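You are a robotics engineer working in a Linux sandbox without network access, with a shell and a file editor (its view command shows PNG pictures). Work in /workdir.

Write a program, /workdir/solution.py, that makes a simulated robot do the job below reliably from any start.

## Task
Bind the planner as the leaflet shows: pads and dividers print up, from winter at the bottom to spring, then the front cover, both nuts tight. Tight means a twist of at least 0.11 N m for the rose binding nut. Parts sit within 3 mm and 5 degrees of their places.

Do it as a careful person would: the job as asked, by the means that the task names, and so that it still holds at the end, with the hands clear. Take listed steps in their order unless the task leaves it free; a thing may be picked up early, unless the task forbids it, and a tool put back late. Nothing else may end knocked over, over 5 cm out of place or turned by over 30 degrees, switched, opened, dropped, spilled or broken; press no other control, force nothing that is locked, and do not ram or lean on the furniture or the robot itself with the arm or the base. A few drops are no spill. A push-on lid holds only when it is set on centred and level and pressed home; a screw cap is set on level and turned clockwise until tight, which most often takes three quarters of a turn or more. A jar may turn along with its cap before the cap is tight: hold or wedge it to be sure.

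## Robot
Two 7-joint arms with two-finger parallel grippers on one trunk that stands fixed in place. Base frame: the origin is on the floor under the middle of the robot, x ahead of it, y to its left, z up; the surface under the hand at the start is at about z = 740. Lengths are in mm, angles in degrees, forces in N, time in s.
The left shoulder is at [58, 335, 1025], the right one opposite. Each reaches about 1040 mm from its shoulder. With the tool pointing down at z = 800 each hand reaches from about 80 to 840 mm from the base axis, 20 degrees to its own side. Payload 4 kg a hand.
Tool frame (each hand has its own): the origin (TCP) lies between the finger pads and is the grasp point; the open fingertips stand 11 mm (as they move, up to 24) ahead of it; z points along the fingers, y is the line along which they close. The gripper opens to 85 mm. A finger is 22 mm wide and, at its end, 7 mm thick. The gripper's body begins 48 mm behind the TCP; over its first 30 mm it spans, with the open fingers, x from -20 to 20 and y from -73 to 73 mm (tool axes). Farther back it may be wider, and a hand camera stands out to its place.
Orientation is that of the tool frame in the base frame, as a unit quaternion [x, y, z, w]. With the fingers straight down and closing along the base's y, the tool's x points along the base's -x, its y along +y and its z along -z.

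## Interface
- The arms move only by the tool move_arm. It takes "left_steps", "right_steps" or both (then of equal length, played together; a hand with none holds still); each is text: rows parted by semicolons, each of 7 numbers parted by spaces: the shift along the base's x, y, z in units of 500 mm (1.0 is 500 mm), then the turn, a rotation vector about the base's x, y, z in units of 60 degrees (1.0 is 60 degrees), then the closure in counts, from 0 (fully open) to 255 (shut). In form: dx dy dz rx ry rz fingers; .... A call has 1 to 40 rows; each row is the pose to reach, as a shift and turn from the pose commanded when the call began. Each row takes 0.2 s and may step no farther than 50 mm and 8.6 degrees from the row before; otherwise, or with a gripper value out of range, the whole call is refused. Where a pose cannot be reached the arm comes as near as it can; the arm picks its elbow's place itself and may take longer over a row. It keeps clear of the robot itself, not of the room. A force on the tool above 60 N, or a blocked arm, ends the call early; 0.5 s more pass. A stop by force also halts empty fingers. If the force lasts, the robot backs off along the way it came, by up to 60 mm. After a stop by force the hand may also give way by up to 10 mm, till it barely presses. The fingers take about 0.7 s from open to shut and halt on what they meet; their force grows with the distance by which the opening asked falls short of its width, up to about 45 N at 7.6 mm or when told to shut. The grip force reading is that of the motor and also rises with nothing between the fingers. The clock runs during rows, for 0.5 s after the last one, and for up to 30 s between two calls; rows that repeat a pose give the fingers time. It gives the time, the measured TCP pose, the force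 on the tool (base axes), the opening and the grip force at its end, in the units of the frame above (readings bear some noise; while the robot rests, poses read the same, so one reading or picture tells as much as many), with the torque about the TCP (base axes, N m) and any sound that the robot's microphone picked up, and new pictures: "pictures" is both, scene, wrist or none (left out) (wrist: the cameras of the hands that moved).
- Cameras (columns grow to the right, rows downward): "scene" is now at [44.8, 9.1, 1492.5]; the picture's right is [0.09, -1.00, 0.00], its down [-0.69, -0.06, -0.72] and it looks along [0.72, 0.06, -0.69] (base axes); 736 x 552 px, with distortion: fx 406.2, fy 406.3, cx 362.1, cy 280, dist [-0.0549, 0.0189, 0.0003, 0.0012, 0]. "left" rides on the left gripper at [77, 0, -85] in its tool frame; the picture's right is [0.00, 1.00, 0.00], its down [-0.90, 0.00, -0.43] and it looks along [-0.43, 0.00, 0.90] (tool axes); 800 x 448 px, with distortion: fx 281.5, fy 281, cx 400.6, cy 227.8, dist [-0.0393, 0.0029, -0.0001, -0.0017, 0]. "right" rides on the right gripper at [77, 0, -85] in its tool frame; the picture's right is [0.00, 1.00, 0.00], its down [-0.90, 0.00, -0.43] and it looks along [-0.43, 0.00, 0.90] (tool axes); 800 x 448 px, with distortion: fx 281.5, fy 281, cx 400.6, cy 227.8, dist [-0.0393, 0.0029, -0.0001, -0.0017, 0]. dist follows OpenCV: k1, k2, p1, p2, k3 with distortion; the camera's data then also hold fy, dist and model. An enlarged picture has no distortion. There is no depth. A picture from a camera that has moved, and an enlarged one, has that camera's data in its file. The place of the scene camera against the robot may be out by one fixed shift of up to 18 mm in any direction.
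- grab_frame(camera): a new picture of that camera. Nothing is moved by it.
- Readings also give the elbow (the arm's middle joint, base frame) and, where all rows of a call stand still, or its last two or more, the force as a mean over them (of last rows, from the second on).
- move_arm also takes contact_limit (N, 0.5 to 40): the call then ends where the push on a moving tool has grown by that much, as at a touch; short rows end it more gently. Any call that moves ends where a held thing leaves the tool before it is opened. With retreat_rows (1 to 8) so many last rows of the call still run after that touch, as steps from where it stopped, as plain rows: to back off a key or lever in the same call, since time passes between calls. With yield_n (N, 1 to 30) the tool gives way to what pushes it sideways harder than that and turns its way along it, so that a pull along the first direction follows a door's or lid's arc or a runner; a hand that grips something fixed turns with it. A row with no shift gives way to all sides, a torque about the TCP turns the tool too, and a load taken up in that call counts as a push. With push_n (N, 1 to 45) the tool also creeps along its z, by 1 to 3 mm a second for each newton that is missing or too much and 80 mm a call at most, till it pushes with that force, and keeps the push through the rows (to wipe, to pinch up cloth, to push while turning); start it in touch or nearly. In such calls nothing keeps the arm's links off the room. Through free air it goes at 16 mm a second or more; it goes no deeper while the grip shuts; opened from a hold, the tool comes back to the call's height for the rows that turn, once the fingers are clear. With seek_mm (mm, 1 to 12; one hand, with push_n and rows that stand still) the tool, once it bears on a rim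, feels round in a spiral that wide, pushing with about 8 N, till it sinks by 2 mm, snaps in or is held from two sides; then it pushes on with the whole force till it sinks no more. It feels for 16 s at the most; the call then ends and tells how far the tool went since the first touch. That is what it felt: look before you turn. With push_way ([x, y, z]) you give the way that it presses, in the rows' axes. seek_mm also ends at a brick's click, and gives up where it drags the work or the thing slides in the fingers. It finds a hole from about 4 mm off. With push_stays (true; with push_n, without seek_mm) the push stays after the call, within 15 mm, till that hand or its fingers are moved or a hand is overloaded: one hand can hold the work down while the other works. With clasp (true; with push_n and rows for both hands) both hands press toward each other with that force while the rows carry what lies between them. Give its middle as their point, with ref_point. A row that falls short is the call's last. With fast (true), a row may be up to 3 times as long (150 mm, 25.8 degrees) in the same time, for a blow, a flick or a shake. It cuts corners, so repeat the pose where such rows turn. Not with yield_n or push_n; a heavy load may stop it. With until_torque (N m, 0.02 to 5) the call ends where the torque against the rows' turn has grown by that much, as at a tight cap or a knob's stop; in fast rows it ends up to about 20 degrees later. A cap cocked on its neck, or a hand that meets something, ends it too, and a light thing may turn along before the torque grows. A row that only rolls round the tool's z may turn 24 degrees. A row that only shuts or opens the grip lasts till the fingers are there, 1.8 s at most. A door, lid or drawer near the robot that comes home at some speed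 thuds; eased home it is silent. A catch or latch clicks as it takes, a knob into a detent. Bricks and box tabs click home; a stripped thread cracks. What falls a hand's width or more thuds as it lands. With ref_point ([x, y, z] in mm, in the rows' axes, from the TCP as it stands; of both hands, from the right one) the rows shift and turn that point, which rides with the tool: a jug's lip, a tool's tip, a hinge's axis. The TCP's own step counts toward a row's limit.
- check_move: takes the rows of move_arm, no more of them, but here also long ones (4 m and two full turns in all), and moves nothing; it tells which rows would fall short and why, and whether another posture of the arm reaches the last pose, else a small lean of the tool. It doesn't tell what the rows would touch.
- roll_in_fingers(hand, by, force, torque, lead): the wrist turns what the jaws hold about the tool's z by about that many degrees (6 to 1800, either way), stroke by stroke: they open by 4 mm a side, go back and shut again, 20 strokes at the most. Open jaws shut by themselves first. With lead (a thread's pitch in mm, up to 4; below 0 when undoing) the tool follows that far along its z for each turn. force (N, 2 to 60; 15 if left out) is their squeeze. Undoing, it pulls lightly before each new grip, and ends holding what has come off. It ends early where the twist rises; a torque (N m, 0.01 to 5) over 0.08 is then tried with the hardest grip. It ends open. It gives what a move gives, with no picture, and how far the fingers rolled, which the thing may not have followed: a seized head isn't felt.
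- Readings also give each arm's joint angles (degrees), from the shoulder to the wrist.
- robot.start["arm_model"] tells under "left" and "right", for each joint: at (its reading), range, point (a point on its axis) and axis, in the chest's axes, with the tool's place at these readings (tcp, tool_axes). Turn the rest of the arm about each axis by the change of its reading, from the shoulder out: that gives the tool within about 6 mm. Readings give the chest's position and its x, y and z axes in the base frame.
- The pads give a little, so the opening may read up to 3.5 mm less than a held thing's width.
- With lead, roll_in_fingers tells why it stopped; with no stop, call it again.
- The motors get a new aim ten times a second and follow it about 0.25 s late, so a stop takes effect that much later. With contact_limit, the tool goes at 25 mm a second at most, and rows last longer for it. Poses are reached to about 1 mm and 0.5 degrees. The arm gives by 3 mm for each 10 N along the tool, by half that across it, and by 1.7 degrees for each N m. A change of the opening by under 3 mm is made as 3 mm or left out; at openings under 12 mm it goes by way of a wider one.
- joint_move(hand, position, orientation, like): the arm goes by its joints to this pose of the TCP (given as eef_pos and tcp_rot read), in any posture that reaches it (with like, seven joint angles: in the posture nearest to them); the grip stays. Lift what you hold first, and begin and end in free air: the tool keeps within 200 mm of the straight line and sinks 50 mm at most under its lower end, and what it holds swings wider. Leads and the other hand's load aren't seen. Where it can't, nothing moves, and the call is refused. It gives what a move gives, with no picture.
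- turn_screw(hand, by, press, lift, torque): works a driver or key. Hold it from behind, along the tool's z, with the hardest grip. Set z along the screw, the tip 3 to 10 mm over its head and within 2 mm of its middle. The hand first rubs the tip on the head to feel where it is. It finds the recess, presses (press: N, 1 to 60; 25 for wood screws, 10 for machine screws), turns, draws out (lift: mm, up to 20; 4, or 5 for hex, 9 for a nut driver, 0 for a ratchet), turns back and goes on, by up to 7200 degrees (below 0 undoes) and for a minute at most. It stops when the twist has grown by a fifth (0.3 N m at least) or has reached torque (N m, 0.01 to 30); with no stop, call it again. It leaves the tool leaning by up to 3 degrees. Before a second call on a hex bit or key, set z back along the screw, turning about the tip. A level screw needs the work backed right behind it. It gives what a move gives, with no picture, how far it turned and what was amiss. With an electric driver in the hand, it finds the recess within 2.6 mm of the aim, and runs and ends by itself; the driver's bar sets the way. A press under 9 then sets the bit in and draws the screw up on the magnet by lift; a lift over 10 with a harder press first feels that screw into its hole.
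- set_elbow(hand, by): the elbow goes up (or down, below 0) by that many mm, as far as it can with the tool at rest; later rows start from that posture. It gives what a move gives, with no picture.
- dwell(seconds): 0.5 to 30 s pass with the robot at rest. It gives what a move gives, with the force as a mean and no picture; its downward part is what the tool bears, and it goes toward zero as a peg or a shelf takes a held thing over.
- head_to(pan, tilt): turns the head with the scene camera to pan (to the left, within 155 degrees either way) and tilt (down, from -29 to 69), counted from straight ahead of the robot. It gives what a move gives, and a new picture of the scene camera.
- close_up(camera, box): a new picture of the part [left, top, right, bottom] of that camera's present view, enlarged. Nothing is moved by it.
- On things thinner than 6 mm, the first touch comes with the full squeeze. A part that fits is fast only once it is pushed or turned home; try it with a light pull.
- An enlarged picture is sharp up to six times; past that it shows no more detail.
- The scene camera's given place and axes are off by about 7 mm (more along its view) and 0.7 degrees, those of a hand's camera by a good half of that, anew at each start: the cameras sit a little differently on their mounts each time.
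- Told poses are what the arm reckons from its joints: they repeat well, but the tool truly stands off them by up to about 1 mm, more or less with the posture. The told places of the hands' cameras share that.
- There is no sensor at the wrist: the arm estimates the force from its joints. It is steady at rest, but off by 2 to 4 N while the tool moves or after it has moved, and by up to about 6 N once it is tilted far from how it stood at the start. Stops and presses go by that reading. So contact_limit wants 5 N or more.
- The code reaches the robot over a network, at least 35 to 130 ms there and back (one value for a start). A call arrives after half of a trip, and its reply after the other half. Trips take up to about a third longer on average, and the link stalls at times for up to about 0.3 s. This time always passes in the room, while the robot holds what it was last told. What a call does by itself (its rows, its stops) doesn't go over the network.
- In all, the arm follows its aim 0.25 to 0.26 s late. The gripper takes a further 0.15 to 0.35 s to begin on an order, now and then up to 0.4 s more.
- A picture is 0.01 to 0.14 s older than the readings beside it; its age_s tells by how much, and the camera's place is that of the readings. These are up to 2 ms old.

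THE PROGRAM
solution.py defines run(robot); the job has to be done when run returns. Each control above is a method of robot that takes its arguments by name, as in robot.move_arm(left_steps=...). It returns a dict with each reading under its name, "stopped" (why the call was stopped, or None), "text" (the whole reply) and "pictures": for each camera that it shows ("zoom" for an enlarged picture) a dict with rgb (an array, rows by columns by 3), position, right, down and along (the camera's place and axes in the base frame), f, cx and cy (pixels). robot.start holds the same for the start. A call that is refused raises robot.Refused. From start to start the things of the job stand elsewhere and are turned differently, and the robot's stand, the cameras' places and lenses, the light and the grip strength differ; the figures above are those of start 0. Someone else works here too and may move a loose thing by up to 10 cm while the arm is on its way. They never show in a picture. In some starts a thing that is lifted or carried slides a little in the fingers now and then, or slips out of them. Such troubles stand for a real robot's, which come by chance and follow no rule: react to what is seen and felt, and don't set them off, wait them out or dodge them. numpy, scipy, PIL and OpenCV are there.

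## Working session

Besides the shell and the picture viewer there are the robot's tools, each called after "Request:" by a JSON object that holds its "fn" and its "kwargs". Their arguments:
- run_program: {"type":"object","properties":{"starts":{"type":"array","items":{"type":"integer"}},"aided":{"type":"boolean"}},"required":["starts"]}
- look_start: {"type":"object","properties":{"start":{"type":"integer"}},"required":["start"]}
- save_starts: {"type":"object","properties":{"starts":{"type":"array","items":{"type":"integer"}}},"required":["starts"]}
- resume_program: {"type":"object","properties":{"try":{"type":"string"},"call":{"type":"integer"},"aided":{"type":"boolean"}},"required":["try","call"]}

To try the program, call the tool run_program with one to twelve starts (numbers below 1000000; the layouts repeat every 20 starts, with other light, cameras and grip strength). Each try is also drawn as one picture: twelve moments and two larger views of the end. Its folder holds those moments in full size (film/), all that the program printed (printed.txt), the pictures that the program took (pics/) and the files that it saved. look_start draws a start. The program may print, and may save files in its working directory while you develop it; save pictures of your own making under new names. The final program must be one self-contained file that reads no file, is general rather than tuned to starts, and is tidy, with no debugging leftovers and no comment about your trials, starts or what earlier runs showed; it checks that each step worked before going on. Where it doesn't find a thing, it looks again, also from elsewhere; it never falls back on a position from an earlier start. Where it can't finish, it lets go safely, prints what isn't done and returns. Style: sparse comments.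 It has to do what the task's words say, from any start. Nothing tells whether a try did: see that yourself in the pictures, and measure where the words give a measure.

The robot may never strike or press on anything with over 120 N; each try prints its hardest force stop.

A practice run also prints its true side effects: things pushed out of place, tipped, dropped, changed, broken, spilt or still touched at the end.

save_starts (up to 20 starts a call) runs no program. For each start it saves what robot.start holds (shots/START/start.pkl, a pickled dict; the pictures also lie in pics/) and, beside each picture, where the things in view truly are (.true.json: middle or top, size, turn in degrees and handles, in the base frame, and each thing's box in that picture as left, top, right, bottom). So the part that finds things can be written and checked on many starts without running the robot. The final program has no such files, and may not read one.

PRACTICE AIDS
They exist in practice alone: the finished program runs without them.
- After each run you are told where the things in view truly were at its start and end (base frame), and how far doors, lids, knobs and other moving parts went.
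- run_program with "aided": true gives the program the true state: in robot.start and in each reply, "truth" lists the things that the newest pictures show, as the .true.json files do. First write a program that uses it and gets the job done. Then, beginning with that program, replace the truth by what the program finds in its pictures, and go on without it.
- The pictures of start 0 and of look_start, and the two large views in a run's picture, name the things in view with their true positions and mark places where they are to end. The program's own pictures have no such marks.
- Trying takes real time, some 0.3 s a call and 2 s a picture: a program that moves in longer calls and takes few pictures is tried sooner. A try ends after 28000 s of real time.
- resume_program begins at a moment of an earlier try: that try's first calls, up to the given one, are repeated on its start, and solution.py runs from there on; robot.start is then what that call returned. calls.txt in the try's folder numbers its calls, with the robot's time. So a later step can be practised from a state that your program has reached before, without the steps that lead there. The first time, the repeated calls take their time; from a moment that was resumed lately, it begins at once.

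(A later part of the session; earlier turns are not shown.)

```bash
cd /workdir; sed -n 620,1200p solution.py
```

```text
            if self.reaches(at, axes):
                break
        return axes

    def steps(self, rows, at, axes):
        text = []
        for place, turned, opening in rows:
            numbers = np.r_[(place - at) / 500, turn_between(axes, turned) / 60]
            text.append(" ".join("%.6f" % v for v in numbers) + " %d" % round(255 * (1 - opening / 85)))
        return {self.name + "_steps": ";".join(text)}

    def can_follow(self, poses):
        rows = self.path(poses, 150, 30)
        try:
            return "fall short" not in self.robot.check_move(**self.steps(rows, self.at, self.axes))["text"]
        except self.robot.Refused:
            return False

    def play(self, rows, braced=False, **options):
        """Runs rows of (place, axes, opening); gives the reason for a stop, or None.

        A hand that is braced on something fixed stands off its commanded pose, so its rows count from that.
        """
        at, axes = self.commanded if braced else (self.at, self.axes)
        for first in range(0, len(rows), 40):
            part = rows[first:first + 40]
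            self.reply = self.robot.move_arm(**self.steps(part, at, axes), **options)
            at, axes, self.opening = part[-1]
            if self.reply["stopped"]:
                at, axes = self.at, self.axes
                break
        self.commanded = at, axes
        return self.reply["stopped"]

    def path(self, poses, step, swing=8.3):
        at, axes, rows = self.at, self.axes, []
        for place, turned in poses:
            spin = turn_between(axes, turned)
            count = int(np.ceil(max(np.linalg.norm(place - at) / step, np.linalg.norm(spin) / swing, 1)))
            for share in np.arange(1, count + 1) / count:
                between = Rotation.from_rotvec(spin * share, degrees=True).as_matrix() @ axes
                rows.append((at + (place - at) * share, between, self.opening))
            at, axes = place, turned
        return rows

    def go(self, *poses, step=40, settle=0):
        """Moves through the poses in free air."""
        for route in (poses, poses[-1:]):
            rows = self.path(route, step)
            stopped = self.play(rows + rows[-1:] * settle)
            if stopped:
                break
            if np.linalg.norm(self.at - poses[-1][0]) < 5:
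                return
        if stopped or np.linalg.norm(self.at - poses[-1][0]) > 12:
            raise Retry("the %s hand did not arrive (%s)" % (self.name, stopped or "out of reach"))

    def steer(self, *poses):
        """Moves through the poses in short stages, and brings the elbow back whenever it swings outward."""
        for pose in poses:
            for at, axes, _ in self.path([pose], 75, 24):
                self.tuck_elbow()
                self.go((at, axes), step=27)

    def swing_to(self, at, axes):
        """Moves level to a pose that points down; a wide change of yaw is made with the tool hanging."""
        out = self.facing(at)
        start, end = (out + wrapped(twist(turned) - out) for turned in (self.axes, axes))
        if abs(end - start) < 45:
            return self.go((at, axes), step=30)
        stages = zip(np.linspace(self.at, at, 3), np.linspace(start, end, 3))
        self.steer(*((place, self.hanging(place, yaw)) for place, yaw in stages), (at, axes))

    def tuck_elbow(self):
        if self.side * (self.read("elbow") - self.shoulder)[1] > 15:
            self.raise_elbow()

    def shift(self, by, **options):
        self.go((self.at + by, self.axes), **options)

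    def feel(self, at, axes, limit=8, step=5):
        """Moves slowly toward a pose; tells whether something stopped the hand."""
        return bool(self.play(self.path([(at, axes)], step), contact_limit=limit))

    def grip(self, opening):
        self.play([(self.at, self.axes, opening)])

    def park(self):
        """Goes to the waiting place at its own side, with the elbow up."""
        axes = leaning(0)
        for attempt in range(2):
            try:
                self.reply = self.robot.joint_move(hand=self.name, position=self.home.tolist(), like=ELBOW_UP,
                                                   orientation=Rotation.from_matrix(axes).as_quat().tolist())
                break
            except self.robot.Refused:
                self.steer((self.home, axes))
        if not self.parked:
            raise Retry("the %s hand did not reach its waiting place" % self.name)

    def raise_elbow(self):
        with suppress(self.robot.Refused):
            self.reply = self.robot.set_elbow(hand=self.name, by=300)

    def aim(self, camera_at, axes):
        """Brings the camera to that place, with the fingers out of its way."""
        self.opening = 85.0
        self.go((camera_at - axes @ CAMERA, axes), settle=2)

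    def look(self):
        return View(self.robot.grab_frame(camera=self.name)["pictures"][self.name], self.eye)

    def zoom(self, point, half_width):
        lens = self.lens
        lens.told_at, lens.told_axes = self.at + self.axes @ self.lens_at, self.axes @ self.lens_axes
        half = half_width * lens.focal[0] / ((point - lens.at) @ lens.axes[:, 2]) * lens.size / lens.size[0]
        half = np.minimum(half, lens.size / 2)
        middle = np.clip(lens.project(point), half, lens.size - half)
        box = np.r_[np.maximum(middle - half, 0), np.minimum(middle + half, lens.size)]
        return View(self.robot.close_up(camera=self.name, box=box.tolist())["pictures"]["zoom"], self.eye)


def hand_points(opening):
    """Points on the outside of the hand and wrist, in tool axes."""
    inner = opening / 2
    layers = [(FINGERTIP, 11, inner, inner + 7), (14, 11, inner, inner + 13), (0, 11, inner, inner + 13),
              (-14, 14, inner, inner + 18), (-30, 20, 0, min(inner + 34, 70)), (-48, 20, 0, 68), (-78, 38, 0, 68)]
    layers += [(z, 45, 0, 45) for z in range(-110, -311, -40)]
    points = [(x, sign * y, z) for z, half, low, high in layers for x in np.linspace(-half, half, 5)
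              for y in np.linspace(low, high, 4) for sign in (-1, 1)]
    points += [(x, y, z) for x, z in ((-60, -75), (-60, -100), (60, -72), (92, -75)) for y in (-30, 0, 30)]
    return np.array(points)


def tabs_of(sheet):
    """The middle of the tab's outer edge in the sheet's own frame, if it has a tab."""
    return [np.array([55 - 36.7 * k, -sheet.depth / 2 - TAB, 0]) for k in range(4) if DIVIDERS[k] == sheet]


def sheet_box(sheet, middle, axes):
    return Box(middle, axes, np.array([sheet.length, sheet.depth, sheet.thick]) / 2)


def face_grip(sheet, way, side):
    """The grip on the middle of an edge that points along `way`, in the sheet's own frame."""
    return -way * (np.array([sheet.length, sheet.depth, 0]) / 2 + 3), frame(way, side * Z)


def holding(sheet_pose, tool_pose):
    """A sheet's hold: the middle of its holes and its axes in the tool frame."""
    (middle, axes), (at, tool) = sheet_pose, tool_pose
    return tool.T @ (middle + POST_AHEAD * axes[:, 1] - at), tool.T @ axes


def lies_flat(middle, axes):
    return middle[2] < TABLE + 3 and axes[2, 2] > 0.9999


def ready_to_thread(arm, sheet, hold):
    usual = holding((np.zeros(3), np.eye(3)), face_grip(sheet, Y, arm.side))
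    return np.linalg.norm(hold[0] - usual[0]) < 9 and np.linalg.norm(turn_between(hold[1], usual[1])) < 5


def nut_grip(foot, lean, yaw, back=2.5):
    """Pose that takes a nut by its rim: the fingers' near corners just clear its floor, `back` behind its axis."""
    axes = leaning(lean, yaw)
    corner = foot - back * heading(yaw) + (1.5 + max(0, -2 * FINGER_HALF * axes[2, 0])) * Z
    return corner + FINGER_HALF * axes[:, 0] - FINGERTIP * axes[:, 2], axes


class Rack:
    """A rack of standing sheets, served by the arm on its side."""

    def __init__(self, arm, sheets, centre, yaw):
        self.arm, self.centre, self.yaw = arm, centre, yaw
        self.slots = sheets
        self.half_length = SLOT_PITCH * len(sheets) / 2 + 8

    def place_of(self, sheet):
        return np.r_[self.centre[:2], SLOT_FLOOR + sheet.depth] + self.slots[sheet] * heading(self.yaw + 90)

    def sheet_axes(self):
        """The sheets stand holes down, with their print toward the jig."""
        return frame(-self.arm.side * heading(self.yaw + 90), -Z)

    def boxes(self):
        along, across, foot = heading(self.yaw), heading(self.yaw + 90), np.r_[self.centre[:2], 0]
        rails = [block(foot + s * 56 * along, self.yaw, 12, self.half_length, TABLE + 35) for s in (-1, 1)]
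        ends = [block(foot + s * (self.half_length - 8) * across, self.yaw, 68, 10, TABLE + 64) for s in (-1, 1)]
        return rails + ends

    def base(self, top=SLOT_FLOOR):
        return block(self.centre, self.yaw, 68, self.half_length, top)

    def as_racked(self, axes):
        """A sheet's axes, flipped to be nearest to those it had in the rack."""
        return frame(*(axes[:, k] * np.copysign(1, axes[:, k] @ self.sheet_axes()[:, k]) for k in (2, 1)))

    def boxes_of(self, sheet):
        top = self.place_of(sheet)
        tabs = [top - sheet.depth / 2 * Z + self.sheet_axes() @ tab for tab in tabs_of(sheet)]
        return [block(top, self.yaw, sheet.length / 2, 4, top[2])] + [block(t, self.yaw, 17, 4, t[2]) for t in tabs]


Nut = namedtuple("Nut", "foot bore")
NutGrip = namedtuple("NutGrip", "room lean yaw back")
# The closing fingers turn the sheet by `swing` about `pivot`.
Grip = namedtuple("Grip", "arm at tool opening pivot swing")


# ---------------------------------------------------------------- the job

class Job:
    def __init__(self, robot):
        self.robot = robot
        self.arms = [Arm(robot, "left"), Arm(robot, "right")]
        self.jig, self.jig_yaw, self.edge = None, 0.0, None
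        self.racks, self.clutter, self.tips, self.loose_nuts = [], [], {}, []
        self.lifted, self.bound, self.capped, self.tight = {}, [], {}, []
        self.tab_pressed, self.strays, self.missed = False, {}, []
        self.rng = np.random.default_rng(0)

    @property
    def stack_top(self):
        return JIG_TOP + sum(sheet.thick for sheet in self.bound)

    @property
    def to_do(self):
        nuts = [arm.name + " nut" for arm in self.arms if arm not in self.tight]
        return [sheet.name for sheet in ORDER if sheet not in self.bound] + nuts

    def work(self):
        self.persist(self.survey)
        for count in range(3 * len(ORDER)):
            self.persist(self.bind, ORDER[len(self.bound)])
            if self.bound == ORDER:
                break
        else:
            raise Stuck("the sheets do not stay on the posts")
        # The second nut squeezes the stack and so eases the first, which is therefore tightened once more.
        self.persist(self.fit_nut, self.arms[0], tries=12)
        for arm in self.arms[::-1]:
            self.persist(self.fit_nut, arm, tries=12)
            self.tight.append(arm)

    def persist(self, step, *args, tries=6):
        troubles = []
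        while len(troubles) < tries and sum("blocked" in trouble for trouble in troubles) < 3:
            try:
                return step(*args)
            except (Retry, self.robot.Refused) as trouble:
                troubles.append(str(trouble))
                print("Trying again:", trouble)
                self.clear_hands()
        raise Stuck(troubles[-1])

    def other(self, arm):
        return self.arms[arm is self.arms[0]]

    def post(self, side):
        return self.jig + turn(Z, self.jig_yaw) @ (POST_AHEAD, side * POST_GAP / 2, POST_TOP - JIG_TOP)

    def front(self, height):
        """The place above the middle of the free table between its edge and the jig."""
        return np.r_[self.jig[0] - 157, self.jig[1], height]

    def jig_boxes(self):
        layers = (12, 114, TABLE + 10), (70, 93, JIG_TOP), (58, 80, self.stack_top)
        return [block(self.jig, self.jig_yaw, *layer) for layer in layers]

    def tab_box(self):
        return block(self.jig - 58 * heading(self.jig_yaw), self.jig_yaw, 9, 75, self.stack_top)

    def on_stack(self, middle):
        return np.all(np.abs((middle - self.jig) @ turn(Z, self.jig_yaw))[:2] < (58, 75))

    def obstacles(self):
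        """The jig, its posts, the racks, the sheets that still stand in them, and what lies beyond them."""
        boxes = self.jig_boxes() + self.clutter
        boxes += [block(self.post(side), 0, 11, 11, max(POST_TOP, self.stack_top + NUT_HEIGHT)) for side in (-1, 1)]
        for rack in self.racks:
            boxes += sum((rack.boxes_of(sheet) for sheet in rack.slots if sheet not in self.lifted), rack.boxes())
        return boxes

    def clear_hands(self):
        """Sets down what the hands hold and parks them, the higher one first."""
        for arm in sorted(self.arms, key=lambda a: -a.at[2]):
            for step in (Arm.tuck_elbow, self.let_go, self.withdraw,
                         Arm.raise_elbow, self.let_go, self.withdraw, Arm.park):
                try:
                    step(arm)
                except (Retry, self.robot.Refused) as trouble:
                    print("While clearing the hands:", trouble)
                if arm.parked and not arm.loaded:
                    break
            else:
                raise Stuck("the %s hand does not come clear" % arm.name)

    def let_go(self, arm):
        if not arm.loaded:
            if arm.axes[2, 2] > -0.5:
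                arm.shift(-40 * arm.axes[:, 2], step=10)
            return
        if arm.width < 8:
            spot = self.front(995)
            across = arm.facing(spot) + (90 if twist(arm.axes) > arm.facing(spot) else -90)
            arm.steer((np.r_[arm.at[:2], 995], arm.axes), (spot, arm.hanging(spot, across, 20)))
        arm.feel(np.r_[arm.at[:2], TABLE + 20], arm.axes, limit=6)
        arm.grip(arm.width + 9)
        arm.shift(-45 * arm.axes[:, 2], step=10)

    def withdraw(self, arm):
        if arm.at[2] < 955:
            out = arm.facing(arm.at)
            x, y, _ = arm.at - 50 * heading(out) * (arm.at[0] > 680)
            above = arm.drawn_in(np.array([x, y + arm.side * arm.overreach(y), 960]), arm.axes, out)
            arm.go((arm.at + 25 * Z, arm.axes), (above, arm.axes))
        arm.park()

    def make_way(self, arm):
        if not self.other(arm).parked:
            self.withdraw(self.other(arm))

    # ------------------------------------------------------------ finding things

    def overview(self, arm, y, x=610):
        arm.aim(np.array([x, y, 1120.0]), leaning(28))
        return arm.look()

    def watch_posts(self, arm):
        arm.aim(np.r_[min(self.post(0)[0] - 5, 810), self.jig[1], 1045], leaning(28))

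    def survey(self):
        """Finds the jig, calibrates the hand cameras on it, and reads the racks."""
        for arm in self.arms:
            arm.park()
        views = {arm: [self.overview(arm, 150 * arm.side)] for arm in self.arms}
        for arm in self.arms:
            arm.eye.mount = np.zeros(6)
            arm.eye.balance(views[arm][0])
        found = find_jig(sum(views.values(), []))
        for arm in self.arms:
            found = found or find_jig([self.overview(arm, 300 * arm.side, 660)])
        if not found:
            raise Retry("the jig was not found")
        self.jig, self.jig_yaw = found
        for arm in self.arms:
            views[arm] += [self.overview(arm, self.jig[1] + arm.side * out, 630) for out in (260, 380)]
        outlines, close = [views[arm][0] for arm in self.arms], {}
        for arm in self.arms:
            for swing in (-45, 45):
                yaw = arm.facing(self.jig) + swing * arm.side
                arm.aim(self.jig - 104 * heading(yaw) + 245 * Z, leaning(35, yaw))
                outlines.append(arm.zoom(self.jig, 160))
            self.watch_posts(arm)
            outlines.append(arm.zoom(self.jig, 130))
            close[arm] = arm.zoom(self.post(0), 65)
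            self.withdraw(arm)
        self.jig, self.jig_yaw, misfit = calibrate(outlines, [arm.eye for arm in self.arms], *found)
        if misfit > 0.8:
            raise Retry("the views of the jig disagree")
        for arm in self.arms:
            tips = [find_tip(close[arm], self.post(side)) for side in (-1, 1)]
            if any(tip is None for tip in tips) or abs(np.linalg.norm(tips[1] - tips[0]) - POST_GAP) > 2:
                raise Retry("the posts were not found")
            self.tips[arm] = close[arm].rescaled(np.array(tips), POST_GAP / np.linalg.norm(tips[1] - tips[0]))
        self.edge = find_table_edge(sum(views.values(), []), self.jig)
        self.racks = self.read_racks(views, self.arms) or self.read_racks(views, self.arms[::-1])
        if not self.racks:
            raise Retry("the racks were not found")
        self.clutter = []
        for rack in self.racks:
            beyond = np.array([self.edge + 205, rack.centre[1] + 300 * rack.arm.side, TABLE + 10])
            self.clutter += find_clutter(views[rack.arm][1:], plane(beyond, X, Y, 190, 130, 3))

    def read_racks(self, views, arms):
        racks = []
        for arm, sheets in zip(arms, (DIVIDERS + [FRONT_COVER], PADS)):
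            offsets = (np.arange(len(sheets)) - (len(sheets) - 1) / 2) * SLOT_PITCH
            near = np.array([700, self.jig[1] + 280 * arm.side])
            _, centre, yaw, each = find_slots(views[arm], dict.fromkeys(offsets, sheets), near,
                                              np.arange(-51, 52, 3), 160)
            scores = np.array([[each[offset, sheet] for offset in offsets] for sheet in sheets])
            rows, cols = linear_sum_assignment(-scores)
            if scores[rows, cols].mean() < 0.18 or scores[rows, cols].min() < 0.04:
                return None
            racks.append(Rack(arm, dict(zip(sheets, offsets[cols])), centre, yaw))
        return racks

    def refind_rack(self, rack):
        """Looks for a rack that is not where it was, by the sheets still in it."""
        arm = rack.arm
        self.withdraw(arm)
        views = [self.overview(arm, rack.centre[1] + arm.side * out, 630) for out in (-120, 0, 70)]
        slots = {offset: [sheet] for sheet, offset in rack.slots.items() if sheet not in self.bound}
        score, centre, yaw, _ = find_slots(views, slots, rack.centre, rack.yaw + np.arange(-36, 37, 3), 130)
        if score > 0.15:
            rack.centre, rack.yaw = centre, yaw

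    # ------------------------------------------------------------ sheets

    def rack_of(self, sheet):
        return next(rack for rack in self.racks if sheet in rack.slots)

    def bind(self, sheet):
        rack = self.rack_of(sheet)
        if sheet in self.bound:
            return
        if sheet not in self.lifted or self.in_slot(rack, sheet):
            self.place_sheet(sheet, rack.arm, self.pick_sheet(rack, sheet))
        else:
            self.recover_sheet(sheet)

    def place_sheet(self, sheet, arm, hold):
        self.carry_sheet(sheet, arm, hold)
        self.thread_sheet(sheet, arm, hold)
        self.bound.append(sheet)
        self.withdraw(self.other(arm))
        self.withdraw(arm)

    def in_slot(self, rack, sheet):
        arm, top = rack.arm, rack.place_of(sheet)
        arm.aim(np.r_[(top - 50 * heading(rack.yaw))[:2], 1100], leaning(28, rack.yaw))
        score, seen, _ = find_edge(arm.zoom(top, 190), sheet, top, rack.yaw)
        if score > 0.7 * self.lifted[sheet] and abs((seen - top) @ heading(rack.yaw + 90)) < 6:
            return True
        self.withdraw(arm)
        return False

    def edge_grip(self, arm, top, yaw):
        for lean in range(25):
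            axes = leaning(lean, yaw)
            if arm.reaches(top + 50 * Z - 3 * axes[:, 2], axes):
                break
        return top - 3 * axes[:, 2], axes

    def pick_sheet(self, rack, sheet):
        """Lifts the sheet from its slot; gives its holes' middle and its axes in the tool frame."""
        arm = rack.arm
        top, yaw = rack.place_of(sheet), rack.yaw
        for attempt in range(6):
            at, axes = self.edge_grip(arm, top, yaw)
            arm.opening = 85.0
            arm.go((at + 48 * Z, axes), settle=2)
            score, seen, seen_yaw = find_edge(arm.look(), sheet, top, yaw)
            if score < 0.35:
                self.refind_rack(rack)
                top, yaw = rack.place_of(sheet), rack.yaw
                continue
            steady = np.all(np.abs((seen - top) @ turn(Z, yaw))[:2] < (15, 4)) and abs(seen_yaw - yaw) < 3
            top, yaw = seen, seen_yaw
            if steady:
                break
        else:
            self.lifted[sheet] = 0.7
            raise Retry("the %s was not found in its rack" % sheet.name)
        rack.yaw = yaw
        rack.centre = top - rack.slots[sheet] * heading(yaw + 90)
        at, axes = self.edge_grip(arm, top, yaw)
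        arm.opening = AJAR
        arm.go((at + 48 * Z, axes), settle=3)
        if arm.feel(at, axes):
            raise Retry("the fingers met something above the %s" % sheet.name)
        score, seen, _ = find_edge(arm.look(), sheet, top, yaw)
        if score < 0.2 or abs((seen - top) @ heading(yaw + 90)) > 3:
            raise Retry("the %s is not between the fingers" % sheet.name)
        self.lifted[sheet] = score
        self.pinch(arm, sheet)
        hold = holding((top - sheet.depth / 2 * Z, rack.sheet_axes()), (arm.at, arm.axes))
        above = arm.drawn_in(arm.at + 138 * Z, arm.axes, yaw)
        arm.shift(36 * Z, step=12)
        self.check_hold(arm, sheet.thick, sheet.name)
        arm.go((above, arm.axes), step=30)
        self.check_hold(arm, sheet.thick, sheet.name)
        return hold

    def pinch(self, arm, sheet):
        arm.grip(SHUT)
        if not self.holds(arm, sheet.thick):
            arm.grip(AJAR)
            raise Retry("the fingers did not close on the %s" % sheet.name)

    @staticmethod
    def holds(arm, size):
        return max(0.8, size - 3.5) < arm.width < size + 2

    def check_hold(self, arm, size, name):
        if arm.width < max(0.8, size - 3.5):
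            raise Retry("the %s slipped from the fingers" % name)

    def tilt(self, sheet):
        """Axes of a sheet on its way down the posts: the near edge is high, to make room for a finger."""
        return turn(Z, self.jig_yaw) @ turn(Y, 9 if sheet.thick > 3 else 11) @ frame(Z, X)

    def sheet_pose(self, sheet, hold, holes):
        axes = self.tilt(sheet) @ hold[1].T
        return holes - axes @ hold[0], axes

    def carry_sheet(self, sheet, arm, hold):
        """Takes the sheet low over the free table, swings it level in the arm's own plane and up to the posts."""
        low = self.front(922)
        out, high = arm.facing(low), np.r_[low[:2], max(arm.at[2], low[2])]
        start, across = twist(arm.axes), out + 90 * arm.side
        stations = (high, start, 0), (low, start, 6), (low, (start + across) / 2, 12), (low, across, 14)
        arm.go(*((at, arm.hanging(at, yaw, lean)) for at, yaw, lean in stations), step=30)
        self.check_hold(arm, sheet.thick, sheet.name)
        poses = []
        for pitch, reach in ((27, 640), (54, 670), (80, 700)):
            at = low + max(0, reach - np.linalg.norm(level(low - arm.shoulder))) * heading(out)
            poses.append((at, turn(heading(out + 90), -pitch) @ leaning(0, across)))
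        final = self.sheet_pose(sheet, hold, self.post(0) + 16 * Z)
        arm.go(*poses, (final[0] + 55 * Z, final[1]), final)
        self.check_hold(arm, sheet.thick, sheet.name)

    def thread_sheet(self, sheet, arm, hold):
        """Lines the holes up with the posts under the other hand's camera, lowers the sheet and lets go."""
        watcher = self.other(arm)
        self.watch_posts(watcher)
        tips = self.tips[watcher]
        a, b = self.tilt(sheet)[:, 1], -self.tilt(sheet)[:, 0]
        face = sheet.thick / 2 * Z
        low = np.r_[tips.mean(0)[:2], max(self.stack_top + (6 if sheet.thick > 3 else 3.5), TABLE + 56)] + face
        for attempt in range(4):
            hold = self.line_up(arm, watcher, sheet, hold)
            arm.feel(*self.sheet_pose(sheet, hold, low), step=3)
            self.check_hold(arm, sheet.thick, sheet.name)
            rise = sheet_rise(watcher.zoom(self.post(0) - 20 * X, 105), sheet, low + face, a, b)
            if -6 < rise < POST_TOP - 1 - (low + face)[2] and arm.at[2] < self.sheet_pose(sheet, hold, low)[0][2] + 4:
                break
            arm.go(self.sheet_pose(sheet, hold, np.r_[low[:2], POST_TOP + 10]), step=8, settle=1)
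        else:
            raise Retry("the %s does not go onto the posts" % sheet.name)
        arm.grip(sheet.thick + 9)
        arm.shift(-45 * a, step=8)
        if not self.lies_on_stack(sheet, watcher):
            raise Retry("the %s does not lie on the stack" % sheet.name)

    def lies_on_stack(self, sheet, watcher):
        top = np.r_[self.tips[watcher].mean(0)[:2], self.stack_top + sheet.thick]
        flat = heading(self.jig_yaw), heading(self.jig_yaw + 90)
        view = watcher.zoom(self.post(0) - 20 * X, 105)
        return -5 < sheet_rise(view, sheet, top, *flat) < POST_TOP - 1 - top[2] and shows_print(view, top, *flat)

    def line_up(self, arm, watcher, sheet, hold):
        """Centres the holes just above the tips; gives the hold as measured."""
        tips = self.tips[watcher]
        goal = np.r_[tips.mean(0)[:2], POST_TOP + 4 + sheet.thick / 2]
        for attempt in range(6):
            self.check_hold(arm, sheet.thick, sheet.name)
            axes = arm.axes @ hold[1]
            a, b, face = axes[:, 1], -axes[:, 0], sheet.thick / 2 * axes[:, 2]
            view = watcher.zoom(self.post(0) - 20 * X, 105)
            holes = find_holes(view, arm.at + arm.axes @ hold[0] + face, a, b)
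            if holes is None:
                arm.shift(np.array([-6, 4 * (-1) ** attempt, 0]), settle=1)
                continue
            middle = holes.mean(0)
            if not shows_print(view, middle, a, b):
                raise Retry("the %s shows no print" % sheet.name)
            skew = bearing(holes[1] - holes[0]) - bearing(tips[1] - tips[0])
            axes = turn(axes[:, 2], skew - bearing(b) + self.jig_yaw + 90) @ axes
            hold = arm.axes.T @ (middle - face - arm.at), arm.axes.T @ axes
            centred = np.linalg.norm(level(holes - tips), axis=1).max() < 0.7 + 0.15 * attempt
            if centred and middle[2] < goal[2] + face[2] + 4:
                return hold
            arm.go(self.sheet_pose(sheet, hold, goal), step=10, settle=1)
        if holes is None:
            raise Retry("the holes of the %s were not found" % sheet.name)
        return hold

    # ------------------------------------------------------------ a sheet that has slipped from the fingers

    def recover_sheet(self, sheet):
        """Slides the sheet until it can be gripped, passes it from hand to hand as needed, and places it."""
        last, stalls = np.zeros(3), 0
        for attempt in range(10):
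            middle, axes = self.locate_sheet(sheet)
            last, stalls = middle, (stalls + 1) * (np.linalg.norm(middle - last) < 6)
            if self.has_dropped_home(sheet, middle, axes):
                return self.bound.append(sheet)
            near_tabs = clearance(plane(middle, *axes.T[:2], 75, 52, 6), [self.tab_box()]) < 6
```

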